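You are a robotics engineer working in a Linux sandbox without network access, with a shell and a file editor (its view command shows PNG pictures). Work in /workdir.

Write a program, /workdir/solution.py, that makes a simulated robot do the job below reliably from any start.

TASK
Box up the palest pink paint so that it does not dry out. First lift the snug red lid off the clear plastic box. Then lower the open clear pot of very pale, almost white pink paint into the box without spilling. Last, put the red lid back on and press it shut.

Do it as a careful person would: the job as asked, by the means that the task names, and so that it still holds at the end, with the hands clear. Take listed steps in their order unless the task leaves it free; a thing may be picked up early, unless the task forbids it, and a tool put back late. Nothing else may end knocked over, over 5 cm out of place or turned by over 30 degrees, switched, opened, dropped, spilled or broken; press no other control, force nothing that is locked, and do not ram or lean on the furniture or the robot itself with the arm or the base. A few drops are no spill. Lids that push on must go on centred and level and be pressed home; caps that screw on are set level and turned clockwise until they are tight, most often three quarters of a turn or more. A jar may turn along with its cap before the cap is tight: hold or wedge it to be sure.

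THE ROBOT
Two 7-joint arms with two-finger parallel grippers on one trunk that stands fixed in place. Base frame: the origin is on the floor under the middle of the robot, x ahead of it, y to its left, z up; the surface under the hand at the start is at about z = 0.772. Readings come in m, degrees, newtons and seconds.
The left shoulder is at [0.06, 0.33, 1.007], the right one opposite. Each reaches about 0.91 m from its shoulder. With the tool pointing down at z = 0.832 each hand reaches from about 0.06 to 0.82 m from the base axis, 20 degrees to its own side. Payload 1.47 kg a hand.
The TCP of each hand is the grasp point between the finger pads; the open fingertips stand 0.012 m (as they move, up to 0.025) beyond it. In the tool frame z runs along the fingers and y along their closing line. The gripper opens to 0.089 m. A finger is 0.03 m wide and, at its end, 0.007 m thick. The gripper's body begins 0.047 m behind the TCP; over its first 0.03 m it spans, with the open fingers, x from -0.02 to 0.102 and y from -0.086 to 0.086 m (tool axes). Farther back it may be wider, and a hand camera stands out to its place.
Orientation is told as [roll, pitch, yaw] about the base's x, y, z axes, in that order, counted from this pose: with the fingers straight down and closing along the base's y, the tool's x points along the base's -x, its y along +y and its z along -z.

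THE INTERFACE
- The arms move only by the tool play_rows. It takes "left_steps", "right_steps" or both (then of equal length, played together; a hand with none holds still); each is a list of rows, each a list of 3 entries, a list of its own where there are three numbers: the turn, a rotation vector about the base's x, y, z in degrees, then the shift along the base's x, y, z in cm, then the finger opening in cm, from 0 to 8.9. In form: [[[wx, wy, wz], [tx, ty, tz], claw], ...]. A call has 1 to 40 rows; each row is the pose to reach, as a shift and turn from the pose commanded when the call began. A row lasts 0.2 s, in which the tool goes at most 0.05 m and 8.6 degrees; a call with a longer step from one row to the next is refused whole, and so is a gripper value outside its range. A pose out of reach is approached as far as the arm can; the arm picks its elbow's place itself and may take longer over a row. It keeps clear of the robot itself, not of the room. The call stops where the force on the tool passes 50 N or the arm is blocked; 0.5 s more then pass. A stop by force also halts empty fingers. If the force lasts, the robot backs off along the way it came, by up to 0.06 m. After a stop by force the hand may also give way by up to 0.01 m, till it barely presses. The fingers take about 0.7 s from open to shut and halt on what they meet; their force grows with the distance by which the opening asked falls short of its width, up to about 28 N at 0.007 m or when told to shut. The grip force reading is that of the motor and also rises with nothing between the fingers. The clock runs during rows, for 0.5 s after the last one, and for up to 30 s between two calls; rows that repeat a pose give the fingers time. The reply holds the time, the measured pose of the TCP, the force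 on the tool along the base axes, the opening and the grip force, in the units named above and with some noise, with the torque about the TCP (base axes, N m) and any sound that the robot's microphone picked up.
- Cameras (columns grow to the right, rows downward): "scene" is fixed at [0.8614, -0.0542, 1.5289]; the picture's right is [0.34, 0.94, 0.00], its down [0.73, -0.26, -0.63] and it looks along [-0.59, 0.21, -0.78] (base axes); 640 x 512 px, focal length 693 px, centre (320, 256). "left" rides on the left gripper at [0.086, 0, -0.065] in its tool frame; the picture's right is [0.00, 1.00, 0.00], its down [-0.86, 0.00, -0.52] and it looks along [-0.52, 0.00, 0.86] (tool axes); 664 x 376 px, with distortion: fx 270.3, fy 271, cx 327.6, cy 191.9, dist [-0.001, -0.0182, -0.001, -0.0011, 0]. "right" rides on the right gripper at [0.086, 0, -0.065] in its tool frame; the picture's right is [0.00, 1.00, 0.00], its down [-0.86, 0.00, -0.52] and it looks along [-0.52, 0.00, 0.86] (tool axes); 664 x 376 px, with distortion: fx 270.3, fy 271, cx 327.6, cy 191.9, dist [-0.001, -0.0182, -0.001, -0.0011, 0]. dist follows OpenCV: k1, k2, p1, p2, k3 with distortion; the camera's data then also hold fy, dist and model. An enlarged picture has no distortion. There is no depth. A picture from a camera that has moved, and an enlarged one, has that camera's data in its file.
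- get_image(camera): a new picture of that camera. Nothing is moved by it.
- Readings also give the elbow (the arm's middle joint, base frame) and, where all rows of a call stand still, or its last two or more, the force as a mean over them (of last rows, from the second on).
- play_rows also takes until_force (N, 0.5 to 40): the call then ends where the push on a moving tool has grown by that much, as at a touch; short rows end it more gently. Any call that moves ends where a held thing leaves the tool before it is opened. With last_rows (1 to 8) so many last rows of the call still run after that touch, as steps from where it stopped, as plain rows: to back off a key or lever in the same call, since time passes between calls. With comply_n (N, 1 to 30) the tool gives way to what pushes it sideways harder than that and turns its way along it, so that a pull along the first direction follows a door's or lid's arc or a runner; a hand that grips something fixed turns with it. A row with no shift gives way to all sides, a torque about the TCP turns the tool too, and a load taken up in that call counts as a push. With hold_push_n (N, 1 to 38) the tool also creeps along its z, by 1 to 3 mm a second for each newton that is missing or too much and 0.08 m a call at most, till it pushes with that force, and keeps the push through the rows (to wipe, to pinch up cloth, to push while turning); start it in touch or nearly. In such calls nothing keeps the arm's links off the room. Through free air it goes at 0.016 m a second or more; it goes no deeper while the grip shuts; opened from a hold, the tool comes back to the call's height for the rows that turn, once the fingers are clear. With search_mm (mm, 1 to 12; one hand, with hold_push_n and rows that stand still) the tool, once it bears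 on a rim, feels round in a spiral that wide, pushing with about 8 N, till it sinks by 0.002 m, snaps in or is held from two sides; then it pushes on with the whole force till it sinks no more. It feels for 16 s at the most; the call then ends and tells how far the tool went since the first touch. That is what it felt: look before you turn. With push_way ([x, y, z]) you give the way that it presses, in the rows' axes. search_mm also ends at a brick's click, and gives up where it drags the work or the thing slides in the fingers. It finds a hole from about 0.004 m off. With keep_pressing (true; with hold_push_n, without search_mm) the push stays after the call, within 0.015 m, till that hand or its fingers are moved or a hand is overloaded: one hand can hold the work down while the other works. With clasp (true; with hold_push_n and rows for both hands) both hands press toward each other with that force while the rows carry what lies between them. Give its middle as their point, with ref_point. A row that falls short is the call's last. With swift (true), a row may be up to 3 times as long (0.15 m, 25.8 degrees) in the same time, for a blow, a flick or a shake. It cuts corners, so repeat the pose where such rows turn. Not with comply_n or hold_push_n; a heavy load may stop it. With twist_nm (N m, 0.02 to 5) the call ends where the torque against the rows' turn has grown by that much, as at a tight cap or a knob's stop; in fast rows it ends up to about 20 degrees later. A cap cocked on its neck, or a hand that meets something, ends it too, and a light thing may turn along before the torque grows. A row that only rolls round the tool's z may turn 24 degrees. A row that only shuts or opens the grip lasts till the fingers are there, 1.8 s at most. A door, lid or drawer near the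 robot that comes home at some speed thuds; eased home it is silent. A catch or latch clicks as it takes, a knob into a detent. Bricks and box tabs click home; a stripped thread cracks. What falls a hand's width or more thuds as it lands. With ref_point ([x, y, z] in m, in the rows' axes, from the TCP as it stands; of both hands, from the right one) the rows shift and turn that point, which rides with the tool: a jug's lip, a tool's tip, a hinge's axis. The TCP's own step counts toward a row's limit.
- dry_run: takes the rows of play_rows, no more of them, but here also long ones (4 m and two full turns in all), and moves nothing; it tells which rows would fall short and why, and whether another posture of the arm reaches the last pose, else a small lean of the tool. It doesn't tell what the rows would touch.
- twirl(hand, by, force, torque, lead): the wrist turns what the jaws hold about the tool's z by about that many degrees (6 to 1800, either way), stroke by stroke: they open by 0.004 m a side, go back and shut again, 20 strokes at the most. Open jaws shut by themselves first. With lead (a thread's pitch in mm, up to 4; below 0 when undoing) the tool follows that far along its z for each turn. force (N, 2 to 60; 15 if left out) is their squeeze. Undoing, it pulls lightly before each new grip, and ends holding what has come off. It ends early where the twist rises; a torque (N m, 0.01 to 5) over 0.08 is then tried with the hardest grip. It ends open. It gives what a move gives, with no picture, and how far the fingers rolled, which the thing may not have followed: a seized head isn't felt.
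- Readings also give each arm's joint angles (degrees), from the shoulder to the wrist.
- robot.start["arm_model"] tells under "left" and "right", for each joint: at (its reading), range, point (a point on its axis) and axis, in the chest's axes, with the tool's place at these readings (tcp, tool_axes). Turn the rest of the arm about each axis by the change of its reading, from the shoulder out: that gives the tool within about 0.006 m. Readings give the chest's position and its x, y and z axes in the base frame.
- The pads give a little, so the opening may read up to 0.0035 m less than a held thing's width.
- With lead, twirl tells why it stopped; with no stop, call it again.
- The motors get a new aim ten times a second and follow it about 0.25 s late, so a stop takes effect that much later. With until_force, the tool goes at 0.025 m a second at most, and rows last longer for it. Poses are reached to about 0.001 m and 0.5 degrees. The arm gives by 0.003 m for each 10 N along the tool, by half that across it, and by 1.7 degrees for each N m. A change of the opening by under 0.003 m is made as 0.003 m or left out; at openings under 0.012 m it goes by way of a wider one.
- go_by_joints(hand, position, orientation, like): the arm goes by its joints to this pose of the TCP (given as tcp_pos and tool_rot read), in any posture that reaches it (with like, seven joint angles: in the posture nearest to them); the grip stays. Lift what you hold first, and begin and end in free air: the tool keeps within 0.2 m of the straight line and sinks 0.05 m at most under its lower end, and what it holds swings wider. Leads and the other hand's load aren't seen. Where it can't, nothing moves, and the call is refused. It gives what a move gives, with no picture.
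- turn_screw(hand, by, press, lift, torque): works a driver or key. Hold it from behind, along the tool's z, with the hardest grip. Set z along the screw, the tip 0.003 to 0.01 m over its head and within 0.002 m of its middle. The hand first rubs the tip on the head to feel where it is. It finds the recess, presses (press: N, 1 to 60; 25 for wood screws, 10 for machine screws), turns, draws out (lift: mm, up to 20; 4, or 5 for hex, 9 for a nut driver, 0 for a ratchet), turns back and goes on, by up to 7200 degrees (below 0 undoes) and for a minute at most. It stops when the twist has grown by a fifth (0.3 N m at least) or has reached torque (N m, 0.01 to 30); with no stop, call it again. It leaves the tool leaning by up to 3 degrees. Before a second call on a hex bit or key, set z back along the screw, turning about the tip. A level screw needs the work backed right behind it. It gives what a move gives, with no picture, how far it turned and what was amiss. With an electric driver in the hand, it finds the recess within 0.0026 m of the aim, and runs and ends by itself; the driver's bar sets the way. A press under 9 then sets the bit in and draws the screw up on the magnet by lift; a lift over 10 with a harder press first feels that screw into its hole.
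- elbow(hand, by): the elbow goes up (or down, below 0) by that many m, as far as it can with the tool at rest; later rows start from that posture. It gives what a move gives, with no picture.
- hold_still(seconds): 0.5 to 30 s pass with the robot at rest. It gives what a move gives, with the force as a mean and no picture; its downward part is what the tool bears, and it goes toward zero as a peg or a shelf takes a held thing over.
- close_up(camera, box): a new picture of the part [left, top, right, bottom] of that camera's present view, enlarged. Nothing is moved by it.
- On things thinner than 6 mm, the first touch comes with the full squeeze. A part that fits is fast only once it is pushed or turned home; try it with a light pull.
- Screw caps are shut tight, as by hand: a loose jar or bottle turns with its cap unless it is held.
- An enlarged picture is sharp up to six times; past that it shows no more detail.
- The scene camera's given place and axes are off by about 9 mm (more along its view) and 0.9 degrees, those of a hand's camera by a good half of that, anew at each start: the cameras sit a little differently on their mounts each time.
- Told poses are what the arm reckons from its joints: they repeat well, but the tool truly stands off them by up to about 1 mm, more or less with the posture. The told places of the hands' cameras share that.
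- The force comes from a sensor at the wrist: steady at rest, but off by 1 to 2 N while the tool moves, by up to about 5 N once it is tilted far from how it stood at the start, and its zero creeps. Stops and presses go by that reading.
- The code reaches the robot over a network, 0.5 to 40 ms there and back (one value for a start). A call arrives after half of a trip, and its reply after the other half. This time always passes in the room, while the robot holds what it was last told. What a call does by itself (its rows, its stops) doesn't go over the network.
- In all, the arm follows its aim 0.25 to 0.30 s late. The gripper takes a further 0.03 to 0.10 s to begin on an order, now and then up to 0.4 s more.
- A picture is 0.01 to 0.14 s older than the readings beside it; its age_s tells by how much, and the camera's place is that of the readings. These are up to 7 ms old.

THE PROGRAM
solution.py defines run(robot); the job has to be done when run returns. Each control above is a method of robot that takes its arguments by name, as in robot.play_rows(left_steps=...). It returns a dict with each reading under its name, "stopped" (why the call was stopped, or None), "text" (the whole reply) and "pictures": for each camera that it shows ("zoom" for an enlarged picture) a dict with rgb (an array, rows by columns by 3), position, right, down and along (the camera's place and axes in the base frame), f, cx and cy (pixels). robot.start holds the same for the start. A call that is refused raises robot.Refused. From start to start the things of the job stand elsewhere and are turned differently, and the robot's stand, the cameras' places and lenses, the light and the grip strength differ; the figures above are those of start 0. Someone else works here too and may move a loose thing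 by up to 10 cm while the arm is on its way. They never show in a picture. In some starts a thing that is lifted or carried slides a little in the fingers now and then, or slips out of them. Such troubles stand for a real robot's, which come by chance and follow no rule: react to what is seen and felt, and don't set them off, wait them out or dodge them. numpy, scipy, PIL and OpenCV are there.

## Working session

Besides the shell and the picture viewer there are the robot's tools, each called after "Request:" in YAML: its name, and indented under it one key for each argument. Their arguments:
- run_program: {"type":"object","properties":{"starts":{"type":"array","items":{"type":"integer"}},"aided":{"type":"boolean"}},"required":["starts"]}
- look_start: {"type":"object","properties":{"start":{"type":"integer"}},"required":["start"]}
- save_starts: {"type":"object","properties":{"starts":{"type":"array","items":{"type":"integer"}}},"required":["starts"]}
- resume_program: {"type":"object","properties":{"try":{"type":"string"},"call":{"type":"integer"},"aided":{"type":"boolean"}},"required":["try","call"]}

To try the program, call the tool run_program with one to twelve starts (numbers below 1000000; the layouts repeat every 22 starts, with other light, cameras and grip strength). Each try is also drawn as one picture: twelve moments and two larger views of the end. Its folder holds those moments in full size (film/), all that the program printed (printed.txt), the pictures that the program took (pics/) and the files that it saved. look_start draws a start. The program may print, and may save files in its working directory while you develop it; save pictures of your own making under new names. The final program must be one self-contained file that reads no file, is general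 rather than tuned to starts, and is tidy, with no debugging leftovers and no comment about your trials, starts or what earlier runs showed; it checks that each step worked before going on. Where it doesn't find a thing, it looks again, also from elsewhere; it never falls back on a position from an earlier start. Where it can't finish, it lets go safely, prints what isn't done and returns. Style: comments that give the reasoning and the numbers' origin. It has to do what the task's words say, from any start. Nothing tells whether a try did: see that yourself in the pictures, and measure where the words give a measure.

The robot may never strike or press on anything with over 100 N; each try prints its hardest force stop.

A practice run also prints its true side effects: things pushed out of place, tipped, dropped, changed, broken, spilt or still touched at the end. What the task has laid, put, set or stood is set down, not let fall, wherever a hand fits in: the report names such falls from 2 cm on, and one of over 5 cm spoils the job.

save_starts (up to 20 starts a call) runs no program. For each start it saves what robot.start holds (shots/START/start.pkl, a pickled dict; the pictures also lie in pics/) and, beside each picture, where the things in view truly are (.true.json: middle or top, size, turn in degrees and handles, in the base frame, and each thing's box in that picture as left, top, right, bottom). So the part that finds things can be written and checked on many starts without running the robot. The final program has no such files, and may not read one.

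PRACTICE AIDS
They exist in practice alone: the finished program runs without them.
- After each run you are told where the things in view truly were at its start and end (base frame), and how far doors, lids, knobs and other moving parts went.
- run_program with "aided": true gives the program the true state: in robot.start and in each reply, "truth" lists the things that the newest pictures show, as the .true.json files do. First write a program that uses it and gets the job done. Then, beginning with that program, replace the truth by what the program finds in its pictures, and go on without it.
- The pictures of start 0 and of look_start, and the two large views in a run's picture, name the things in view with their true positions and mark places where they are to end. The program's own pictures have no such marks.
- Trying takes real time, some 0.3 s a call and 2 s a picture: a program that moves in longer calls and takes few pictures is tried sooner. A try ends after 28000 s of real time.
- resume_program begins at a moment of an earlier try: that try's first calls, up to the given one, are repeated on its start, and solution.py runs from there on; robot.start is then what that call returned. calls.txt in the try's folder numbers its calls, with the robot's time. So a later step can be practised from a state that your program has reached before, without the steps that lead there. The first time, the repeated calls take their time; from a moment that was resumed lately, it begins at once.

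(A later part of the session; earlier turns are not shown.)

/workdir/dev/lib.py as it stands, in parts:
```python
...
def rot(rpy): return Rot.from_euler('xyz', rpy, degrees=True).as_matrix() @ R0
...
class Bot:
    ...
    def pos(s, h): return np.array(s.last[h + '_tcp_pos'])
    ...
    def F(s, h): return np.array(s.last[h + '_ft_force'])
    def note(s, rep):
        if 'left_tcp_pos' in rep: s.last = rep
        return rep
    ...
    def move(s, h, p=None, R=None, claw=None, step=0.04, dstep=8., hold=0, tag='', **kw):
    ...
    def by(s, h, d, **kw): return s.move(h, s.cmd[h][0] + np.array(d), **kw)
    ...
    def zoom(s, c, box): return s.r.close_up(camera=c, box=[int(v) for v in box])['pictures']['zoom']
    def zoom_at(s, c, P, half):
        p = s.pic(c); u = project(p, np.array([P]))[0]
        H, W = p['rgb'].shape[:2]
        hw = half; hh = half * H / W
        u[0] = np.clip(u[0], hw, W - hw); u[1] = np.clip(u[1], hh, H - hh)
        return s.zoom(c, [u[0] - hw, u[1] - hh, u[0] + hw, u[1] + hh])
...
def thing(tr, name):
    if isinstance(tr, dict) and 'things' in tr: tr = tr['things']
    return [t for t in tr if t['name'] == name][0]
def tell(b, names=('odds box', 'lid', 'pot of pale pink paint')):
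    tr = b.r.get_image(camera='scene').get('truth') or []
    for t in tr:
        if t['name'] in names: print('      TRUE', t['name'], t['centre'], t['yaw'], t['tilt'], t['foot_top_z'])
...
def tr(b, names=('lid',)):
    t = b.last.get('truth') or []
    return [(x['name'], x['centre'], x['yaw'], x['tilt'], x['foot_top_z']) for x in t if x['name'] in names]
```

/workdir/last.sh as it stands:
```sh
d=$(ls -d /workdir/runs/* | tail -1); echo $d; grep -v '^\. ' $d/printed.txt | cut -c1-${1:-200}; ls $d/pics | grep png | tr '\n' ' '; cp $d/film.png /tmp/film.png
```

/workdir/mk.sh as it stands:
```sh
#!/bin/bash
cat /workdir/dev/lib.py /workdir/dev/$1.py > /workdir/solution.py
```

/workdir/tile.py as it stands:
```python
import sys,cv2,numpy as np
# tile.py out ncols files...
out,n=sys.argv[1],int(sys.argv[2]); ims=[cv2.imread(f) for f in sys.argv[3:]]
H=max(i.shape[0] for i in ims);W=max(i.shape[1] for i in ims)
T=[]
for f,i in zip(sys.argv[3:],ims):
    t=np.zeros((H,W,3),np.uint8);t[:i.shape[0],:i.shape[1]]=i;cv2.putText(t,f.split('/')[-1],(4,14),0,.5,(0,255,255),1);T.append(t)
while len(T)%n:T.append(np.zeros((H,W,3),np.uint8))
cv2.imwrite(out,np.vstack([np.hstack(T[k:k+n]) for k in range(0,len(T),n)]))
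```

Request:
resume_program:
  try: "008_start4"
  call: 92
  aided: true

```text
start 4: the program ran to its end; ended at 160 s after 42 calls; force stops 1, the hardest at 50 N; side effects: none; picture: runs/009_start4/film.png
truly, at the start (base frame, m): odds box middle [0.58, 0.0, 0.802], turned 0.0 degrees; pot of pale pink paint middle [0.67, 0.111, 0.799], turned 0.0 degrees; lid middle [0.58, 0.0, 0.831], turned 0.0 degrees; finished canvas middle [0.62, 0.43, 0.756], turned -99.0 degrees
truly, at the end (base frame, m): odds box middle [0.58, 0.0, 0.802], turned 0.0 degrees; pot of pale pink paint middle [0.58, 0.0, 0.803], turned 0.0 degrees; lid middle [0.605, -0.096, 0.785], turned 5.0 degrees; pot of violet paint middle [0.827, -0.045, 0.799], turned -143.0 degrees; rinse jar middle [0.81, -0.295, 0.822], turned -90.0 degrees; pot of purple paint middle [0.903, -0.042, 0.799], turned -141.0 degrees; finished canvas middle [0.62, 0.43, 0.756], turned -99.0 degrees; pot of violet paint middle [0.821, 0.119, 0.799], turned -139.0 degrees; pot lid middle [0.881, 0.061, 0.822], turned -125.0 degrees; pot of violet paint middle [0.881, 0.062, 0.855], turned -121.0 degrees; pot of violet paint middle [0.881, 0.061, 0.799], turned -125.0 degrees; pot of purple paint middle [0.985, -0.101, 0.799], turned -140.0 degrees; pot of cobalt paint middle [0.781, 0.436, 0.775], turned -131.0 degrees; canvas middle [0.835, -0.45, 0.78], turned -88.0 degrees; pot of violet paint middle [0.898, 0.136, 0.799], turned -137.0 degrees; pot of violet paint middle [0.962, 0.069, 0.855], turned -122.0 degrees
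 [0.0, 0.0, -0.4] T [0.0, 0.0, 0.01] w 0.024 0.1   []
[('lid', [0.612, -0.114, 0.785], -1.0, 3, [0.772, 0.799])]
. right t 143.4 [0.6105, -0.157, 0.8354] [0.0, 0.2, 179.1] F [0.6, -0.2, -0.2] T [0.02, 0.08, 0.01] w 0.024 0.1   []
touch right t 146.4 [0.6108, -0.1568, 0.816] [-0.1, 0.2, 179.1] F [0.1, -0.1, 0.0] T [0.02, 0.04, 0.01] w 0.024 0.1 STOP stopped in row 13 (right hand): the force on the tool changed by as much as was asked; the commanded pose now lies on the row's line, as far along as the tool got []
shut right t 147.8 [0.6112, -0.1568, 0.8171] [-0.3, 0.5, 179.1] F [0.9, 0.0, 1.8] T [0.2, -0.13, 0.01] w 0.012 26.8   []
[('lid', [0.612, -0.114, 0.785], -1.0, 3, [0.772, 0.799])]
lift right t 148.8 [0.6099, -0.156, 0.8185] [-0.1, 0.3, 179.1] F [0.2, 0.0, -0.7] T [0.01, 0.04, 0.0] w 0.0 22.0 STOP stopped in row 3 (right hand): the force on the tool passed its limit at 50 N (the readings are from after the stop); the commanded pose is now the measured one []
[('lid', [0.61, -0.095, 0.785], -1.0, 3, [0.772, 0.799])]
. right t 150.3 [0.6096, -0.1565, 0.8179] [-0.1, 0.2, 179.1] F [0.1, 0.0, -0.3] T [0.0, 0.01, 0.0] w 0.024 0.1   []
. right t 151.1 [0.6094, -0.1568, 0.8375] [-0.1, 0.2, 179.1] F [0.5, -0.7, -0.4] T [0.1, 0.06, 0.01] w 0.024 0.1   []
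[('lid', [0.609, -0.088, 0.785], 1.0, 3, [0.772, 0.799])]
. right t 152.3 [0.61, -0.1317, 0.8343] [-0.1, 0.2, -179.1] F [0.7, 0.0, 0.0] T [0.0, 0.11, 0.01] w 0.024 0.1   []
touch right t 155.4 [0.6101, -0.1315, 0.8159] [-0.2, 0.2, -179.1] F [0.0, -0.3, 0.3] T [0.04, 0.04, 0.01] w 0.024 0.1 STOP stopped in row 13 (right hand): the force on the tool changed by as much as was asked; the commanded pose now lies on the row's line, as far along as the tool got []
shut right t 156.7 [0.6099, -0.1311, 0.8172] [-0.3, 0.1, -179.0] F [0.7, 0.4, 2.4] T [0.13, -0.09, 0.01] w 0.012 27.1   []
[('lid', [0.61, -0.088, 0.785], 0.0, 3, [0.772, 0.799])]
lift right t 157.6 [0.6096, -0.1318, 0.8254] [-0.1, 0.0, -179.0] F [-0.1, 0.3, -0.2] T [-0.04, -0.01, 0.01] w 0.0 22.2 STOP stopped in row 3 (right hand): the held thing left the tool; the commanded pose is now the measured one []
[('lid', [0.605, -0.096, 0.785], 5.0, 3, [0.772, 0.799])]
. right t 159.1 [0.6095, -0.1319, 0.8251] [0.0, -0.1, -179.0] F [0.0, 0.1, -0.3] T [-0.01, 0.01, 0.01] w 0.024 0.1   []
. right t 159.9 [0.6094, -0.1312, 0.8451] [0.0, -0.2, -179.0] F [0.0, -0.2, -0.3] T [0.03, -0.02, 0.0] w 0.024 0.0   []
[('lid', [0.605, -0.096, 0.785], 5.0, 3, [0.772, 0.799])]
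```

```bash
cd /workdir; ./last.sh 150 | head -40
```

```text
/workdir/runs/009_start4
touch right t 93.9 [0.5813, -0.196, 0.816] [0.0, 0.0, 179.0] F [0.1, 0.2, 0.4] T [-0.02, 0.03, 0.01] w 0.024 0.0 STOP stopped in row 13 (right hand): 
shut right t 95.1 [0.5811, -0.1961, 0.8159] [0.0, 0.0, 179.0] F [0.0, -0.1, 0.6] T [-0.02, 0.0, 0.01] w 0.0 21.7 STOP stopped in row 3 (right hand): t
[('lid', [0.581, -0.143, 0.791], -2.0, 10, [0.771, 0.811])]
lift right t 97.0 [0.581, -0.1962, 0.8463] [0.0, 0.0, 179.0] F [0.5, -0.1, -0.3] T [0.02, 0.07, 0.0] w 0.0 22.2   []
[('lid', [0.581, -0.141, 0.785], -2.0, 3, [0.772, 0.799])]
down right t 102.7 [0.581, -0.1963, 0.8092] [0.0, 0.0, -180.0] F [0.0, -0.3, 0.0] T [0.03, 0.01, 0.01] w 0.0 21.6 STOP stopped in row 21 (right hand):
[('lid', [0.581, -0.14, 0.787], -1.0, 5, [0.77, 0.803])]
[('lid', [0.581, -0.126, 0.785], -1.0, 3, [0.772, 0.799])]
touch right t 109.1 [0.5801, -0.1686, 0.8161] [0.0, 0.0, 179.2] F [0.0, 0.0, 0.1] T [0.0, 0.01, 0.01] w 0.024 0.0 STOP stopped in row 12 (right hand):
shut right t 110.7 [0.5804, -0.1685, 0.817] [-0.3, 0.3, 179.2] F [0.7, 0.3, 1.7] T [0.18, -0.16, 0.01] w 0.012 26.8   []
[('lid', [0.581, -0.126, 0.785], -1.0, 3, [0.772, 0.799])]
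lift right t 111.6 [0.5801, -0.1695, 0.828] [0.0, 0.0, 179.2] F [0.0, -0.1, -0.3] T [0.02, 0.0, 0.01] w 0.0 22.0 STOP stopped in row 3 (right hand): t
[('lid', [0.57, -0.121, 0.785], 13.0, 4, [0.771, 0.8])]
[('lid', [0.57, -0.121, 0.785], 13.0, 3, [0.772, 0.799])]
touch right t 118.3 [0.5795, -0.1631, 0.8154] [0.5, 2.8, -166.9] F [0.3, -0.1, -0.1] T [0.02, 0.03, 0.01] w 0.024 0.1 STOP stopped in row 13 (right ha
shut right t 119.7 [0.5794, -0.1632, 0.8155] [0.5, 2.8, -166.9] F [0.4, 0.0, -0.3] T [0.02, 0.01, 0.0] w 0.012 27.2   []
[('lid', [0.57, -0.122, 0.785], 13.0, 3, [0.772, 0.799])]
lift right t 121.7 [0.5795, -0.1633, 0.8457] [0.6, 2.8, -166.9] F [0.3, 0.0, -0.9] T [-0.02, 0.02, 0.01] w 0.012 27.1   []
[('lid', [0.57, -0.122, 0.815], 13.0, 4, [0.802, 0.829])]
down right t 126.3 [0.6099, -0.1629, 0.8191] [0.0, 0.2, -179.8] F [-0.1, 0.2, 0.4] T [-0.03, -0.04, 0.02] w 0.012 26.7 STOP stopped in row 16 (right h
[('lid', [0.609, -0.12, 0.789], 0.0, 1, [0.779, 0.799])]
[('lid', [0.609, -0.121, 0.785], 0.0, 3, [0.772, 0.799])]
touch right t 132.7 [0.6085, -0.164, 0.8161] [0.0, 0.2, 179.6] F [0.4, 0.0, 0.2] T [0.02, 0.03, 0.01] w 0.024 0.1 STOP stopped in row 12 (right hand):
shut right t 134.0 [0.6085, -0.164, 0.8163] [-0.1, 0.2, 179.7] F [0.0, 0.0, 0.0] T [0.0, -0.01, 0.01] w 0.012 27.2   []
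[('lid', [0.61, -0.121, 0.785], 0.0, 3, [0.772, 0.799])]
lift right t 136.0 [0.6085, -0.1644, 0.8456] [0.0, 0.2, 179.6] F [0.6, 0.2, -0.9] T [-0.03, 0.08, 0.0] w 0.012 26.7   []
[('lid', [0.61, -0.122, 0.815], 0.0, 3, [0.802, 0.828])]
down right t 140.1 [0.6093, -0.164, 0.8231] [0.3, -0.4, -179.9] F [0.5, -0.1, -0.4] T [0.01, 0.08, 0.02] w 0.0 21.5 STOP stopped in row 14 (right hand
[('lid', [0.612, -0.114, 0.785], -1.0, 3, [0.772, 0.799])]
[('lid', [0.612, -0.114, 0.785], -1.0, 3, [0.772, 0.799])]
touch right t 146.4 [0.6108, -0.1568, 0.816] [-0.1, 0.2, 179.1] F [0.1, -0.1, 0.0] T [0.02, 0.04, 0.01] w 0.024 0.1 STOP stopped in row 13 (right hand
shut right t 147.8 [0.6112, -0.1568, 0.8171] [-0.3, 0.5, 179.1] F [0.9, 0.0, 1.8] T [0.2, -0.13, 0.01] w 0.012 26.8   []
[('lid', [0.612, -0.114, 0.785], -1.0, 3, [0.772, 0.799])]
lift right t 148.8 [0.6099, -0.156, 0.8185] [-0.1, 0.3, 179.1] F [0.2, 0.0, -0.7] T [0.01, 0.04, 0.0] w 0.0 22.0 STOP stopped in row 3 (right hand): t
[('lid', [0.61, -0.095, 0.785], -1.0, 3, [0.772, 0.799])]
[('lid', [0.609, -0.088, 0.785], 1.0, 3, [0.772, 0.799])]
touch right t 155.4 [0.6101, -0.1315, 0.8159] [-0.2, 0.2, -179.1] F [0.0, -0.3, 0.3] T [0.04, 0.04, 0.01] w 0.024 0.1 STOP stopped in row 13 (right ha
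shut right t 156.7 [0.6099, -0.1311, 0.8172] [-0.3, 0.1, -179.0] F [0.7, 0.4, 2.4] T [0.13, -0.09, 0.01] w 0.012 27.1   []
[('lid', [0.61, -0.088, 0.785], 0.0, 3, [0.772, 0.799])]
```

```bash
cd /workdir; sed -n 14,26p runs/005_start4/calls.txt; cat > dev/e8.py <<'E'
def run(robot):
    b = Bot(robot)
    c = np.array([0.58, 0, 0])
    A, B = 'left', 'right'
    b.claw = {A: 0, B: 0}
    b.cmd[B] = (b.pos(B), rot([0, 0, 180]))
    b.move(B, c + [0, -0.025, 0.88], claw=0, hold=4)
    for y in np.arange(-0.026, -0.0345, -0.001):
        b.move(B, c + [0, y, 0.868], tag='.', hold=1)
        b.move(B, c + [0, y, 0.855], step=0.001, until_force=2, tag='.')
        print('probe', b.pos(B), b.F(B))
        b.move(B, c + [0, y, 0.868], tag='.')
    # inner wall and outer wall from the side
    for z in (0.861, 0.862, 0.863):
        b.move(B, c + [0, -0.02, 0.868], tag='.'); b.move(B, c + [0, -0.024, z], tag='.', hold=1)
        b.move(B, c + [0, -0.036, z], step=0.001, until_force=2, tag='.')
        print('inner', b.pos(B), b.F(B))
        b.move(B, c + [0, -0.024, z], tag='.')
    b.move(B, c + [0, -0.024, 0.87], tag='.'); b.move(B, c + [0, -0.064, 0.87], tag='.')
    for z in (0.863, 0.861, 0.855):
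        b.move(B, c + [0, -0.062, z], tag='.', hold=1)
        b.move(B, c + [0, -0.05, z], step=0.001, until_force=2, tag='.')
        print('outer', b.pos(B), b.F(B))
        b.move(B, c + [0, -0.062, z], tag='.')
    b.move(B, c + [0, -0.062, 0.92], tag='.')
    b.move(B, claw=1.2, hold=3)
    b.zoom(B, [280, 180, 400, 280])
    b.move(A, claw=8.9, hold=2)
    b.move(A, c + [-0.13, 0, 0.83])
    b.move(B, c + [-0.06, 0.0, 0.93])
    b.zoom_at(A, b.pos(B) - [0, 0, 0.015], 80)
E
./mk.sh e8
```

```text
14 20.3 s get_image
15 20.3 s get_image
16 22.1 s play_rows
17 22.1 s get_image
18 23.0 s play_rows
19 25.0 s play_rows
20 25.8 s play_rows
21 27.1 s play_rows
22 27.1 s get_image
23 27.1 s get_image
24 27.2 s get_image
25 28.3 s play_rows
26 29.5 s play_rows
```

Request:
resume_program:
  try: "005_start4"
  call: 15
  aided: true

```text
start 4: the program ran to its end; ended at 95 s after 59 calls; force stops 0; side effects: none; picture: runs/010_start4/film.png
truly, at the start (base frame, m): odds box middle [0.58, 0.0, 0.802], turned 0.0 degrees; pot of pale pink paint middle [0.67, 0.111, 0.799], turned 0.0 degrees; lid middle [0.58, 0.0, 0.831], turned 0.0 degrees; finished canvas middle [0.62, 0.43, 0.756], turned -99.0 degrees
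truly, at the end (base frame, m): odds box middle [0.58, -0.002, 0.802], turned 0.0 degrees; pot of pale pink paint middle [0.67, 0.111, 0.799], turned 0.0 degrees; lid middle [0.58, -0.002, 0.831], turned 0.0 degrees; pot of violet paint middle [0.827, -0.045, 0.799], turned -143.0 degrees; pot of violet paint middle [0.821, 0.119, 0.799], turned -139.0 degrees; pot of violet paint middle [0.881, 0.062, 0.855], turned -121.0 degrees; pot lid middle [0.881, 0.061, 0.822], turned -125.0 degrees; pot of violet paint middle [0.881, 0.061, 0.799], turned -125.0 degrees; pot of purple paint middle [0.903, -0.042, 0.799], turned -141.0 degrees; pot of violet paint middle [0.898, 0.136, 0.799], turned -137.0 degrees; rinse jar middle [0.81, -0.295, 0.822], turned -90.0 degrees; pot of violet paint middle [0.908, -0.133, 0.799], turned 28.0 degrees
58, -0.0234, 0.8703] [-0.1, 0.1, -179.2] F [0.3, -0.1, -0.3] T [0.02, 0.05, 0.0] w 0.0 22.0   []
. right t 78.1 [0.5799, -0.0615, 0.8699] [-0.1, 0.0, -179.2] F [0.2, -0.5, -0.1] T [0.08, 0.02, 0.02] w 0.0 21.3   []
. right t 79.8 [0.5807, -0.0616, 0.8625] [-0.1, 0.1, -179.2] F [0.0, 0.0, -0.2] T [0.01, 0.0, 0.02] w 0.0 21.8   []
. right t 81.8 [0.5809, -0.0568, 0.8635] [-0.1, 0.1, -179.2] F [0.7, -0.1, 0.2] T [0.01, 0.08, 0.0] w 0.0 22.1 STOP stopped in row 7 (right hand): the force on the tool changed by as much as was asked; the commanded pose now lies on the row's line, as far along as the tool got []
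outer [ 0.5809 -0.0568  0.8635] [ 0.7 -0.1  0.2]
. right t 82.6 [0.5797, -0.0616, 0.8629] [-0.1, 0.1, -179.2] F [0.1, 0.0, -0.3] T [0.0, -0.01, 0.01] w 0.0 21.6   []
. right t 83.5 [0.5795, -0.0619, 0.8604] [-0.1, 0.0, -179.2] F [0.1, 0.0, -0.3] T [0.0, -0.01, 0.01] w 0.0 21.1   []
. right t 85.7 [0.5801, -0.0566, 0.8602] [0.0, 0.1, -179.2] F [0.2, -1.1, 0.0] T [0.0, 0.04, 0.0] w 0.0 21.4 STOP stopped in row 8 (right hand): the force on the tool changed by as much as was asked; the commanded pose now lies on the row's line, as far along as the tool got []
outer [ 0.5801 -0.0566  0.8602] [ 0.2 -1.1  0. ]
. right t 86.5 [0.5796, -0.0616, 0.8617] [-0.1, 0.1, -179.2] F [0.6, 0.2, -0.5] T [-0.03, 0.08, 0.0] w 0.0 21.8   []
. right t 87.5 [0.5795, -0.0616, 0.8565] [-0.2, 0.1, -179.2] F [0.1, 1.2, 1.9] T [0.01, -0.05, 0.0] w 0.0 21.2   []
. right t 88.6 [0.5793, -0.0617, 0.8565] [-0.1, 0.0, -179.2] F [0.1, 0.8, 0.6] T [-0.02, -0.05, 0.0] w 0.0 21.6 STOP stopped in row 3 (right hand): the force on the tool changed by as much as was asked; the commanded pose now lies on the row's line, as far along as the tool got []
outer [ 0.5793 -0.0617  0.8565] [0.1 0.8 0.6]
. right t 89.3 [0.5798, -0.0615, 0.8565] [-0.2, 0.1, -179.1] F [-2.0, 0.2, 3.6] T [-0.01, 0.02, 0.05] w 0.0 22.1   []
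. right t 90.3 [0.5805, -0.0627, 0.9185] [0.0, 0.0, -179.2] F [0.3, 0.0, -0.6] T [0.0, 0.04, 0.01] w 0.0 21.8   []
move right t 91.9 [0.5797, -0.0622, 0.9189] [-0.1, 0.1, -179.2] F [0.2, -0.2, -0.4] T [0.03, 0.03, 0.01] w 0.012 0.0   []
move left t 93.3 [0.5218, -0.0014, 0.7993] [-0.1, 70.0, 179.8] F [-0.5, -0.4, 0.3] T [0.04, 0.01, 0.09] w 0.0888 0.1   []
move left t 94.2 [0.4498, -0.0013, 0.8295] [-0.1, 70.0, 179.8] F [-0.4, -0.4, 0.4] T [0.05, 0.03, 0.1] w 0.0888 0.0   []
move right t 95.4 [0.52, -0.0009, 0.9292] [0.0, 0.1, -179.0] F [0.7, 0.5, -0.5] T [-0.07, 0.1, 0.02] w 0.012 0.0   []
```

```bash
cd /workdir; ./last.sh 150 | head -40;  cd $(ls -d runs/* | tail -1)/pics; python3 /workdir/tile.py /tmp/t.png 2 *zoom.png
```

```text
/workdir/runs/010_start4
move right t 23.1 [0.5793, -0.0252, 0.8799] [-0.1, 0.0, -179.2] F [0.2, -0.1, 0.1] T [0.02, 0.03, 0.0] w 0.0 21.7   []
probe [ 0.5799 -0.0258  0.8603] [0.4 0.2 0.4]
probe [ 0.58   -0.027   0.8604] [ 0.  -0.2  0.4]
probe [ 0.5801 -0.0283  0.8605] [0.3 0.3 0.3]
probe [ 0.5795 -0.0292  0.8605] [0.2 0.4 0.3]
probe [ 0.5801 -0.0295  0.8606] [0.2 0.  1. ]
probe [ 0.5801 -0.0311  0.8638] [0.3 0.3 0.1]
probe [ 0.5798 -0.0321  0.8642] [0.3 0.1 0.1]
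probe [ 0.5806 -0.0333  0.8643] [0.3 0.1 0.4]
probe [ 0.5795 -0.0341  0.8642] [0.2 0.1 0.5]
inner [ 0.5796 -0.0315  0.8613] [ 0.2  1.  -0.2]
inner [ 0.5805 -0.0331  0.8635] [0.2 0.7 2.4]
inner [ 0.5795 -0.0335  0.8613] [ 0.2  1.1 -0.4]
outer [ 0.5809 -0.0568  0.8635] [ 0.7 -0.1  0.2]
outer [ 0.5801 -0.0566  0.8602] [ 0.2 -1.1  0. ]
outer [ 0.5793 -0.0617  0.8565] [0.1 0.8 0.6]
move right t 91.9 [0.5797, -0.0622, 0.9189] [-0.1, 0.1, -179.2] F [0.2, -0.2, -0.4] T [0.03, 0.03, 0.01] w 0.012 0.0   []
move left t 93.3 [0.5218, -0.0014, 0.7993] [-0.1, 70.0, 179.8] F [-0.5, -0.4, 0.3] T [0.04, 0.01, 0.09] w 0.0888 0.1   []
move left t 94.2 [0.4498, -0.0013, 0.8295] [-0.1, 70.0, 179.8] F [-0.4, -0.4, 0.4] T [0.05, 0.03, 0.1] w 0.0888 0.0   []
move right t 95.4 [0.52, -0.0009, 0.9292] [0.0, 0.1, -179.0] F [0.7, 0.5, -0.5] T [-0.07, 0.1, 0.02] w 0.012 0.0   []
019_scene.png 085_zoom.png 090_left.png 091_zoom.png 
```

View /tmp/t.png

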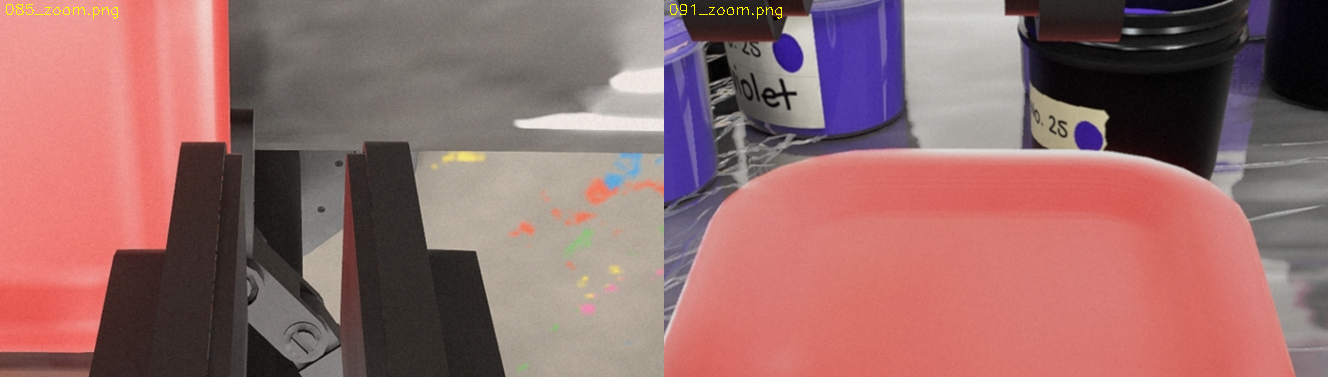

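```bash
cd /workdir; cat > dev/e9.py <<'E'
def run(robot):
    b = Bot(robot)
    A, B = 'left', 'right'
    b.claw = {A: 0, B: 0}
    b.cmd[B] = (b.pos(B), rot([0, 0, 180]))
    b.move(A, claw=8.9, hold=3, tag='.')
    b.move(A, [0.42, 0, 0.85], tag='.')
    b.move(B, [0.58, -0.2, 0.885], step=0.02, tag='.')
    b.move(B, [0.63, -0.2, 0.83], step=0.02, tag='.')
    b.move(B, [0.63, -0.2, 0.80], step=0.001, until_force=1.5, tag='park'); print(tr(b))
    b.move(B, claw=2.4, hold=2, tag='.')
    b.by(B, [0, 0, 0.02], tag='.'); tell(b, ['lid'])
    for (pitch, roll, dyaw, dz, claw) in [(0,0,0,0,0), (0,0,0,.001,0), (0,0,0,.0018,0), (0,0,0,-.001,0), (1,0,0,0,0), (2,0,0,0,0), (0,3,0,0,0), (0,-3,0,0,0), (0,0,4,0,0), (0,0,0,0,1.0), (0,0,0,.0015,1.0), (3,0,0,0,1.0), (3,0,0,0,0)]:
        L = thing(b.last['truth'], 'lid'); c = np.array(L['centre']); yaw = L['yaw']
        Rz = Rot.from_euler('z', yaw, degrees=True).as_matrix()
        R = Rz @ Rot.from_euler('xyz', [roll, pitch, dyaw], degrees=True).as_matrix() @ rot([0, 0, 180])
        p = c + Rz @ [0, -0.043, 0.005] - R[:, 2] * 0.025
        b.move(B, p + [0, 0, 0.012], R, claw=2.2, hold=2, tag='.')
        b.move(B, p - [0, 0, 0.005], step=0.001, until_force=2, tag='.')
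        z0 = b.pos(B)[2]
        if dz: b.by(B, [0, 0, dz], hold=2, tag='.')
        z1 = b.pos(B)[2]
        r = b.move(B, claw=claw, hold=2, tag='.')
        s = 'p%g r%g y%g dz%g claw%g: z0 %.4f z1 %.4f shut z %.4f w %.4f g %.1f F %s T %s' % (pitch, roll, dyaw, dz, claw, z0, z1, b.pos(B)[2], r[B + '_gripper_width'], r[B + '_grasp_force'], b.F(B), r[B + '_wrist_torque'])
        p1 = b.cmd[B][0].copy()
        r = b.by(B, [0, 0, 0.012], step=0.004, tag='.')
        if not r['stopped']: r = b.by(B, [0, -0.04, 0], step=0.02, tag='.')
        if not r['stopped']: r = b.by(B, [0, 0.04, 0], step=0.02, tag='.')
        t1 = tr(b)
        if not r['stopped']: r = b.note(robot.hold_still(seconds=15))
        print(s, '\n    ->', r['stopped'], r[B + '_gripper_width'], t1, tr(b))
        if r[B + '_gripper_width'] > 0.005: b.move(B, p1 + [0, 0, 0.0015], step=0.004, tag='.')
        else: b.by(B, [0, 0, 0.02], tag='.')
        b.move(B, claw=2.2, hold=2, tag='.')
        b.by(B, [0, 0, 0.02], tag='.')
E
./mk.sh e9
```

```text
(no output)
```

Request:
resume_program:
  try: "005_start4"
  call: 44
  aided: true

```text
start 4: the program ran to its end; ended at 338 s after 127 calls; force stops 0; side effects: none; picture: runs/011_start4/film.png
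truly, at the start (base frame, m): odds box middle [0.58, 0.0, 0.802], turned 0.0 degrees; pot of pale pink paint middle [0.67, 0.111, 0.799], turned 0.0 degrees; lid middle [0.58, 0.0, 0.831], turned 0.0 degrees; finished canvas middle [0.62, 0.43, 0.756], turned -99.0 degrees
truly, at the end (base frame, m): odds box middle [0.58, 0.005, 0.802], turned 3.0 degrees; pot of pale pink paint middle [0.67, 0.111, 0.799], turned 0.0 degrees; lid middle [0.671, -0.094, 0.785], turned -13.0 degrees; pot of violet paint middle [0.827, -0.045, 0.799], turned -143.0 degrees; rinse jar middle [0.81, -0.295, 0.822], turned -90.0 degrees; pot of purple paint middle [0.903, -0.042, 0.799], turned -141.0 degrees; pot lid middle [0.881, 0.061, 0.822], turned -125.0 degrees; pot of violet paint middle [0.881, 0.062, 0.855], turned -121.0 degrees; pot of violet paint middle [0.881, 0.061, 0.799], turned -125.0 degrees; pot of violet paint middle [0.821, 0.119, 0.799], turned -139.0 degrees; pot of purple paint middle [0.985, -0.101, 0.799], turned -140.0 degrees; canvas middle [0.835, -0.45, 0.78], turned -88.0 degrees; pot of violet paint middle [0.898, 0.136, 0.799], turned -137.0 degrees; pot of violet paint middle [0.962, 0.069, 0.855], turned -122.0 degrees; pot lid middle [0.962, 0.069, 0.822], turned -112.0 degrees; pot of violet paint middle [0.972, 0.153, 0.855], turned -146.0 degrees
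[0.5, -0.1, -0.3] T [0.02, 0.08, 0.01] w 0.012 16.3   []
. right t 288.4 [0.6634, -0.1356, 0.8289] [0.0, -2.8, 167.1] F [0.6, 0.1, -0.8] T [-0.02, 0.08, 0.01] w 0.012 16.4   []
. right t 289.6 [0.6634, -0.1756, 0.829] [0.0, -2.9, 167.1] F [0.4, 0.0, -0.7] T [0.0, 0.08, 0.01] w 0.012 16.4   []
. right t 290.7 [0.6638, -0.1356, 0.8281] [0.0, -2.9, 167.1] F [0.6, -0.3, -0.3] T [0.05, 0.07, -0.01] w 0.012 16.2   []
p3 r0 y0 dz0 claw1: z0 0.8169 z1 0.8169 shut z 0.8171 w 0.0120 g 16.3 F [ 0.5 -0.1 -0.3] T [0.02, 0.08, 0.01] 
    -> None 0.012 [('lid', [0.671, -0.094, 0.797], -13.0, 3, [0.783, 0.81])] [('lid', [0.671, -0.093, 0.797], -13.0, 3, [0.783, 0.81])]
. right t 307.4 [0.664, -0.1355, 0.818] [0.0, -2.9, 167.1] F [0.3, -0.1, -0.7] T [0.01, 0.04, 0.02] w 0.012 16.7   []
. right t 308.8 [0.664, -0.1355, 0.818] [0.0, -2.9, 167.1] F [0.4, -0.1, -0.5] T [0.02, 0.05, 0.03] w 0.0221 0.0   []
. right t 309.7 [0.6639, -0.1354, 0.8383] [0.0, -2.8, 167.1] F [0.3, 0.0, -0.2] T [0.0, 0.03, 0.0] w 0.0221 0.0   []
. right t 310.8 [0.6631, -0.1361, 0.8273] [-0.1, -3.4, 167.1] F [0.1, -0.4, -0.4] T [0.06, 0.0, 0.0] w 0.0221 0.1   []
. right t 313.9 [0.6632, -0.136, 0.817] [-0.1, -3.3, 167.1] F [0.1, -0.1, -0.2] T [0.03, 0.03, 0.0] w 0.0221 0.1 STOP stopped in row 13 (right hand): the force on the tool changed by as much as was asked; the commanded pose now lies on the row's line, as far along as the tool got []
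. right t 315.3 [0.6631, -0.136, 0.8171] [-0.1, -3.3, 167.1] F [0.2, 0.0, -0.4] T [0.03, 0.04, -0.01] w 0.012 26.8   []
. right t 316.7 [0.6627, -0.1363, 0.8294] [-0.1, -3.3, 167.1] F [0.5, 0.2, -0.2] T [-0.02, 0.07, 0.0] w 0.012 27.0   []
. right t 317.8 [0.6631, -0.1763, 0.829] [-0.1, -3.3, 167.1] F [0.5, -0.3, -0.4] T [0.05, 0.07, 0.0] w 0.012 26.5   []
. right t 319.0 [0.6623, -0.136, 0.8283] [0.0, -3.4, 167.1] F [0.6, -0.1, -0.3] T [0.02, 0.09, 0.0] w 0.012 27.0   []
p3 r0 y0 dz0 claw0: z0 0.8170 z1 0.8170 shut z 0.8171 w 0.0120 g 26.8 F [ 0.2  0.  -0.4] T [0.03, 0.04, -0.01] 
    -> None 0.012 [('lid', [0.671, -0.094, 0.797], -13.0, 3, [0.783, 0.81])] [('lid', [0.671, -0.094, 0.797], -13.0, 3, [0.784, 0.811])]
. right t 335.7 [0.6628, -0.1359, 0.8183] [-0.1, -3.3, 167.1] F [0.7, 0.0, -0.4] T [0.0, 0.1, 0.01] w 0.012 27.3   []
. right t 337.0 [0.6627, -0.1359, 0.8183] [-0.1, -3.3, 167.1] F [0.7, 0.1, -0.2] T [0.0, 0.1, 0.01] w 0.0221 0.1   []
. right t 338.0 [0.6628, -0.1364, 0.8385] [-0.1, -3.3, 167.1] F [0.4, 0.1, -0.2] T [0.01, 0.06, 0.02] w 0.0221 0.1   []
```

```bash
cd /workdir; ./last.sh 250 | head -40
```

```text
/workdir/runs/011_start4
park right t 50.8 [0.6305, -0.2003, 0.8198] [0.0, 0.1, -180.0] F [0.3, -0.1, 0.3] T [0.04, 0.04, 0.02] w 0.012 27.3 STOP stopped in row 13 (right hand): the force on the tool changed by as much as was asked; the commanded pose now lies on the row's l
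[('lid', [0.631, -0.158, 0.79], 0.0, 1, [0.78, 0.799])]
      TRUE lid [0.63, -0.159, 0.785] 0.0 3 [0.772, 0.799]
p0 r0 y0 dz0 claw0: z0 0.8160 z1 0.8160 shut z 0.8168 w 0.0120 g 26.2 F [0.6 0.3 2.1] T [0.21, -0.12, 0.04] 
    -> stopped in row 4 (right hand): the held thing left the tool; the commanded pose is now the measured one 0.0 [('lid', [0.63, -0.154, 0.785], 1.0, 3, [0.772, 0.799])] [('lid', [0.63, -0.154, 0.785], 1.0, 3, [0.772, 0.799])]
p0 r0 y0 dz0.001 claw0: z0 0.8160 z1 0.8170 shut z 0.8173 w 0.0120 g 26.5 F [ 0.7 -0.2  0.4] T [0.08, -0.02, -0.01] 
    -> None 0.0 [('lid', [0.631, -0.155, 0.797], 1.0, 3, [0.783, 0.81])] [('lid', [0.631, -0.146, 0.785], 2.0, 3, [0.772, 0.799])]
p0 r0 y0 dz0.0018 claw0: z0 0.8161 z1 0.8184 shut z 0.8183 w 0.0000 g 21.6 F [ 0.3 -0.5  1. ] T [-0.03, 0.02, 0.01] 
    -> None 0.0 [('lid', [0.631, -0.149, 0.785], 2.0, 3, [0.772, 0.799])] [('lid', [0.631, -0.149, 0.785], 2.0, 3, [0.772, 0.799])]
p0 r0 y0 dz-0.001 claw0: z0 0.8162 z1 0.8159 shut z 0.8170 w 0.0120 g 27.1 F [-1.1 -0.7  4.1] T [0.15, -0.06, 0.04] 
    -> stopped in row 4 (right hand): the held thing left the tool; the commanded pose is now the measured one 0.0 [('lid', [0.629, -0.128, 0.786], 9.0, 3, [0.772, 0.799])] [('lid', [0.629, -0.128, 0.786], 9.0, 3, [0.772, 0.799])]
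p1 r0 y0 dz0 claw0: z0 0.8165 z1 0.8165 shut z 0.8173 w 0.0120 g 27.0 F [ 0.7 -0.3  1.8] T [0.16, -0.1, -0.04] 
    -> stopped in row 4 (right hand): the held thing left the tool; the commanded pose is now the measured one 0.0 [('lid', [0.622, -0.134, 0.785], 17.0, 3, [0.772, 0.799])] [('lid', [0.622, -0.134, 0.785], 17.0, 3, [0.772, 0.799])]
p2 r0 y0 dz0 claw0: z0 0.8165 z1 0.8165 shut z 0.8166 w 0.0120 g 26.7 F [ 0.1  0.2 -0.2] T [0.01, 0.04, 0.02] 
    -> None 0.012 [('lid', [0.622, -0.134, 0.797], 17.0, 3, [0.784, 0.811])] [('lid', [0.622, -0.134, 0.797], 17.0, 3, [0.784, 0.811])]
p0 r3 y0 dz0 claw0: z0 0.8155 z1 0.8155 shut z 0.8169 w 0.0120 g 27.4 F [-0.4  0.5  2.5] T [0.21, -0.03, 0.05] 
    -> stopped in row 3 (right hand): the held thing left the tool; the commanded pose is now the measured one 0.0 [('lid', [0.664, -0.102, 0.79], -18.0, 6, [0.771, 0.808])] [('lid', [0.664, -0.102, 0.79], -18.0, 6, [0.771, 0.808])]
p0 r-3 y0 dz0 claw0: z0 0.8169 z1 0.8169 shut z 0.8174 w 0.0000 g 22.0 F [0.4 0.3 1.1] T [0.0, 0.01, 0.02] 
    -> None 0.0 [('lid', [0.666, -0.107, 0.785], -20.0, 3, [0.772, 0.799])] [('lid', [0.666, -0.107, 0.785], -20.0, 3, [0.772, 0.799])]
p0 r0 y4 dz0 claw0: z0 0.8163 z1 0.8163 shut z 0.8169 w 0.0000 g 22.2 F [ 1.1 -0.3  1.6] T [0.01, -0.01, 0.0] 
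    -> None 0.0 [('lid', [0.666, -0.104, 0.785], -19.0, 3, [0.772, 0.799])] [('lid', [0.666, -0.104, 0.785], -19.0, 3, [0.772, 0.799])]
p0 r0 y0 dz0 claw1: z0 0.8161 z1 0.8161 shut z 0.8173 w 0.0120 g 15.5 F [-0.1  0.6  2.3] T [0.09, -0.06, 0.04] 
    -> stopped in row 4 (right hand): the held thing left the tool; the commanded pose is now the measured one 0.0089 [('lid', [0.666, -0.101, 0.785], -18.0, 3, [0.772, 0.799])] [('lid', [0.666, -0.101, 0.785], -18.0, 3, [0.772, 0.799])]
p0 r0 y0 dz0.0015 claw1: z0 0.8162 z1 0.8169 shut z 0.8173 w 0.0120 g 16.6 F [ 0.5 -0.3 -0.6] T [0.08, 0.08, 0.01] 
    -> None 0.0101 [('lid', [0.667, -0.095, 0.797], -16.0, 3, [0.783, 0.811])] [('lid', [0.672, -0.093, 0.785], -13.0, 3, [0.772, 0.799])]
p3 r0 y0 dz0 claw1: z0 0.8169 z1 0.8169 shut z 0.8171 w 0.0120 g 16.3 F [ 0.5 -0.1 -0.3] T [0.02, 0.08, 0.01] 
    -> None 0.012 [('lid', [0.671, -0.094, 0.797], -13.0, 3, [0.783, 0.81])] [('lid', [0.671, -0.093, 0.797], -13.0, 3, [0.783, 0.81])]
p3 r0 y0 dz0 claw0: z0 0.8170 z1 0.8170 shut z 0.8171 w 0.0120 g 26.8 F [ 0.2  0.  -0.4] T [0.03, 0.04, -0.01] 
    -> None 0.012 [('lid', [0.671, -0.094, 0.797], -13.0, 3, [0.783, 0.81])] [('lid', [0.671, -0.094, 0.797], -13.0, 3, [0.784, 0.811])]
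052_left.png 062_scene.png 
```

```bash
cd /workdir; sed -n 50,62p runs/011_start4/calls.txt; cat > dev/e10.py <<'E'
def run(robot):
    b = Bot(robot)
    A, B = 'left', 'right'
    b.claw = {A: 0, B: 0}
    b.cmd[B] = (b.pos(B), rot([0, 0, 180]))
    b.move(A, claw=8.9, hold=3, tag='.')
    b.move(A, [0.42, 0, 0.85], tag='.')
    b.move(B, [0.58, -0.2, 0.885], step=0.02, tag='.')
    b.move(B, [0.60, -0.2, 0.83], step=0.02, tag='.')
    for z in np.arange(0.823, 0.8155, -0.001):
        b.move(B, [0.60, -0.2, z], hold=2, tag='down'); print(tr(b))
    b.move(B, claw=2.4, hold=2, tag='.')
    b.by(B, [0, 0, 0.02], tag='.'); tell(b, ['lid'])
    c = np.array(thing(b.last['truth'], 'lid')['centre']); c[2] = 0
    b.move(B, c + [0, -0.2, 0.95], tag='.')
    b.zoom_at('scene', c + [0, 0, 0.78], 70)
    b.move(A, [0.42, 0, 0.95], tag='.')
    b.move(B, c + [0, -0.13, 0.95], rot([0, 0, -90]) , tag='.')
    b.move(B, c + [0, -0.13, 0.95], rot([0, 0, 0]) , tag='.')
    b.move(B, c + [-0.14, -0.03, 0.86], rot([0, -60, 0]) , tag='.')
    b.zoom_at(B, c + [0, 0, 0.78], 110)
    b.move(B, c + [-0.16, -0.03, 0.86], rot([0, -80, 0]) , tag='.')
    b.zoom_at(B, c + [0, 0, 0.78], 110)
    b.move(B, c + [-0.14, -0.03, 0.93], rot([0, -30, 0]) , tag='.')
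    b.move(B, c + [0, 0, 0.90], rot([0, 0, 0]), claw=0, tag='.')
    for d in [(0, 0), (0.05, 0), (-0.05, 0), (0, 0.025), (0, -0.025), (0.079, 0), (-0.079, 0)]:
        b.move(B, c + [d[0], d[1], 0.83], tag='.')
        b.move(B, c + [d[0], d[1], 0.80], step=0.002, until_force=1.5, tag='.')
        print(d, b.pos(B), tr(b))
        b.move(B, c + [d[0], d[1], 0.83], tag='.')
E
./mk.sh e10
```

```text
50 52.1 s play_rows
51 52.9 s play_rows
52 52.9 s get_image
53 54.1 s play_rows
54 57.6 s play_rows
55 59.1 s play_rows
56 60.2 s play_rows
57 60.9 s play_rows
58 62.3 s play_rows
59 63.1 s play_rows
60 64.2 s play_rows
61 67.5 s play_rows
62 68.7 s play_rows
```

Request:
resume_program:
  try: "005_start4"
  call: 44
  aided: true

```text
start 4: the program ran to its end; ended at 112 s after 50 calls; force stops 0; side effects: none; picture: runs/012_start4/film.png
truly, at the start (base frame, m): odds box middle [0.58, 0.0, 0.802], turned 0.0 degrees; pot of pale pink paint middle [0.67, 0.111, 0.799], turned 0.0 degrees; lid middle [0.58, 0.0, 0.831], turned 0.0 degrees; finished canvas middle [0.62, 0.43, 0.756], turned -99.0 degrees
truly, at the end (base frame, m): odds box middle [0.58, 0.0, 0.802], turned 0.0 degrees; pot of pale pink paint middle [0.67, 0.111, 0.799], turned 0.0 degrees; lid middle [0.6, -0.155, 0.785], turned 1.0 degrees; rinse jar middle [0.81, -0.295, 0.822], turned -90.0 degrees; pot of violet paint middle [0.827, -0.045, 0.799], turned -143.0 degrees; pot of violet paint middle [0.908, -0.133, 0.799], turned 28.0 degrees; pot of purple paint middle [0.903, -0.042, 0.799], turned -141.0 degrees; pot of violet paint middle [0.821, 0.119, 0.799], turned -139.0 degrees; pot lid middle [0.881, 0.061, 0.822], turned -125.0 degrees; pot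 of violet paint middle [0.881, 0.062, 0.855], turned -121.0 degrees; pot of violet paint middle [0.881, 0.061, 0.799], turned -125.0 degrees; canvas middle [0.835, -0.45, 0.78], turned -88.0 degrees; pot lid middle [0.97, -0.177, 0.822], turned 28.0 degrees
0.1544, 0.8295] [-0.1, 0.0, 0.0] F [0.2, -0.1, -0.6] T [0.01, 0.02, 0.01] w 0.0 21.8   []
. right t 92.6 [0.5981, -0.1295, 0.8296] [-0.1, 0.0, 0.0] F [0.1, -0.1, 0.0] T [0.01, 0.0, 0.01] w 0.0 21.9   []
. right t 95.0 [0.598, -0.1293, 0.8151] [-0.1, 0.0, 0.0] F [0.3, -0.2, 0.4] T [0.04, 0.06, 0.01] w 0.0 20.7 STOP stopped in row 10 (right hand): the force on the tool changed by as much as was asked; the commanded pose now lies on the row's line, as far along as the tool got []
(0, 0.025) [ 0.598  -0.1293  0.8151] [('lid', [0.6, -0.155, 0.785], 1.0, 3, [0.772, 0.799])]
. right t 95.8 [0.6003, -0.1304, 0.8299] [-0.1, 0.0, 0.0] F [0.2, -0.1, -0.4] T [0.0, 0.02, 0.01] w 0.0 21.5   []
. right t 97.6 [0.6012, -0.1793, 0.8306] [-0.1, 0.0, 0.0] F [0.1, -0.1, 0.0] T [0.01, 0.01, 0.01] w 0.0 21.2   []
. right t 100.1 [0.6007, -0.1795, 0.8152] [-0.1, 0.0, 0.0] F [0.2, -0.1, 0.4] T [0.0, 0.03, 0.0] w 0.0 21.3 STOP stopped in row 10 (right hand): the force on the tool changed by as much as was asked; the commanded pose now lies on the row's line, as far along as the tool got []
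(0, -0.025) [ 0.6007 -0.1795  0.8152] [('lid', [0.6, -0.155, 0.785], 1.0, 3, [0.772, 0.799])]
. right t 100.8 [0.6, -0.1796, 0.8299] [-0.1, 0.0, 0.0] F [0.2, -0.1, 0.1] T [0.01, 0.02, 0.01] w 0.0 21.4   []
. right t 102.8 [0.6785, -0.1558, 0.8305] [-0.1, 0.0, 0.0] F [0.0, 0.1, -0.1] T [-0.02, -0.02, 0.01] w 0.0 21.6   []
. right t 104.4 [0.6783, -0.1559, 0.8233] [-0.1, 0.0, 0.0] F [0.0, -0.2, 0.5] T [0.03, 0.01, 0.0] w 0.0 21.5 STOP stopped in row 5 (right hand): the force on the tool changed by as much as was asked; the commanded pose now lies on the row's line, as far along as the tool got []
(0.079, 0) [ 0.6783 -0.1559  0.8233] [('lid', [0.6, -0.155, 0.785], 1.0, 3, [0.772, 0.799])]
. right t 106.0 [0.6796, -0.1543, 0.8302] [-0.1, 0.0, 0.0] F [0.1, -0.3, -0.2] T [0.05, -0.01, 0.0] w 0.0 22.1   []
. right t 108.1 [0.5225, -0.1546, 0.8295] [-0.1, 0.0, 0.0] F [0.0, 0.0, -0.3] T [0.0, -0.01, 0.02] w 0.0 21.4   []
. right t 110.7 [0.5221, -0.1543, 0.8138] [-0.1, 0.0, 0.0] F [-0.1, -0.3, 0.2] T [0.05, -0.01, 0.01] w 0.0 21.9 STOP stopped in row 10 (right hand): the force on the tool changed by as much as was asked; the commanded pose now lies on the row's line, as far along as the tool got []
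(-0.079, 0) [ 0.5221 -0.1543  0.8138] [('lid', [0.6, -0.155, 0.785], 1.0, 3, [0.772, 0.799])]
. right t 111.6 [0.5212, -0.155, 0.83] [-0.1, -0.1, 0.0] F [0.0, -0.2, -0.8] T [0.04, -0.01, 0.01] w 0.0 22.0   []
```

```bash
cd /workdir; ./last.sh 150 | head -40;  cd $(ls -d runs/* | tail -1)/pics; python3 /workdir/tile.py /tmp/t.png 3 *zoom.png
```

```text
/workdir/runs/012_start4
down right t 48.6 [0.5994, -0.1997, 0.8225] [0.1, 0.0, 180.0] F [0.3, -0.4, -0.7] T [0.05, 0.04, 0.02] w 0.012 27.1   []
[('lid', [0.599, -0.157, 0.792], 0.0, 1, [0.782, 0.802])]
down right t 49.8 [0.5993, -0.1998, 0.8216] [0.1, 0.0, 180.0] F [0.1, -0.2, -0.6] T [0.02, 0.01, 0.01] w 0.012 26.8   []
[('lid', [0.599, -0.157, 0.791], 0.0, 1, [0.781, 0.801])]
down right t 50.9 [0.5995, -0.2, 0.8204] [0.1, 0.0, 180.0] F [0.5, -0.1, -0.4] T [0.01, 0.07, 0.02] w 0.012 26.9   []
[('lid', [0.599, -0.157, 0.79], 0.0, 1, [0.78, 0.8])]
down right t 52.1 [0.5995, -0.1999, 0.8205] [0.1, 0.0, 180.0] F [0.6, 0.0, -0.3] T [0.0, 0.09, 0.02] w 0.012 27.3   []
[('lid', [0.599, -0.157, 0.79], 0.0, 1, [0.78, 0.8])]
down right t 53.2 [0.5999, -0.1999, 0.8196] [-0.1, 0.3, 180.0] F [0.5, 0.5, 0.9] T [0.01, -0.05, 0.01] w 0.012 26.8   []
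[('lid', [0.6, -0.157, 0.789], 0.0, 1, [0.779, 0.799])]
down right t 54.4 [0.5999, -0.2004, 0.8191] [-0.1, 0.3, -180.0] F [-0.4, 0.2, 1.7] T [0.07, -0.09, 0.05] w 0.012 27.3   []
[('lid', [0.6, -0.158, 0.789], 0.0, 1, [0.779, 0.799])]
down right t 55.6 [0.6003, -0.2001, 0.8183] [0.0, 0.5, 180.0] F [-0.3, 0.1, 2.6] T [0.04, -0.22, 0.0] w 0.012 27.4   []
[('lid', [0.601, -0.157, 0.788], 0.0, 1, [0.778, 0.799])]
down right t 56.8 [0.6002, -0.1999, 0.8181] [0.0, 0.6, 179.9] F [0.4, -0.2, 2.7] T [0.03, -0.25, -0.02] w 0.012 27.1   []
[('lid', [0.601, -0.157, 0.788], 0.0, 1, [0.778, 0.799])]
      TRUE lid [0.6, -0.155, 0.785] 1.0 3 [0.772, 0.799]
(0, 0) [ 0.5996 -0.1554  0.8153] [('lid', [0.6, -0.155, 0.785], 1.0, 3, [0.772, 0.799])]
(0.05, 0) [ 0.6502 -0.1549  0.8182] [('lid', [0.6, -0.155, 0.785], 1.0, 3, [0.772, 0.799])]
(-0.05, 0) [ 0.5515 -0.1558  0.8125] [('lid', [0.6, -0.155, 0.785], 1.0, 3, [0.772, 0.799])]
(0, 0.025) [ 0.598  -0.1293  0.8151] [('lid', [0.6, -0.155, 0.785], 1.0, 3, [0.772, 0.799])]
(0, -0.025) [ 0.6007 -0.1795  0.8152] [('lid', [0.6, -0.155, 0.785], 1.0, 3, [0.772, 0.799])]
(0.079, 0) [ 0.6783 -0.1559  0.8233] [('lid', [0.6, -0.155, 0.785], 1.0, 3, [0.772, 0.799])]
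(-0.079, 0) [ 0.5221 -0.1543  0.8138] [('lid', [0.6, -0.155, 0.785], 1.0, 3, [0.772, 0.799])]
052_left.png 070_scene.png 072_scene.png 073_zoom.png 079_right.png 080_zoom.png 082_right.png 083_zoom.png 
```

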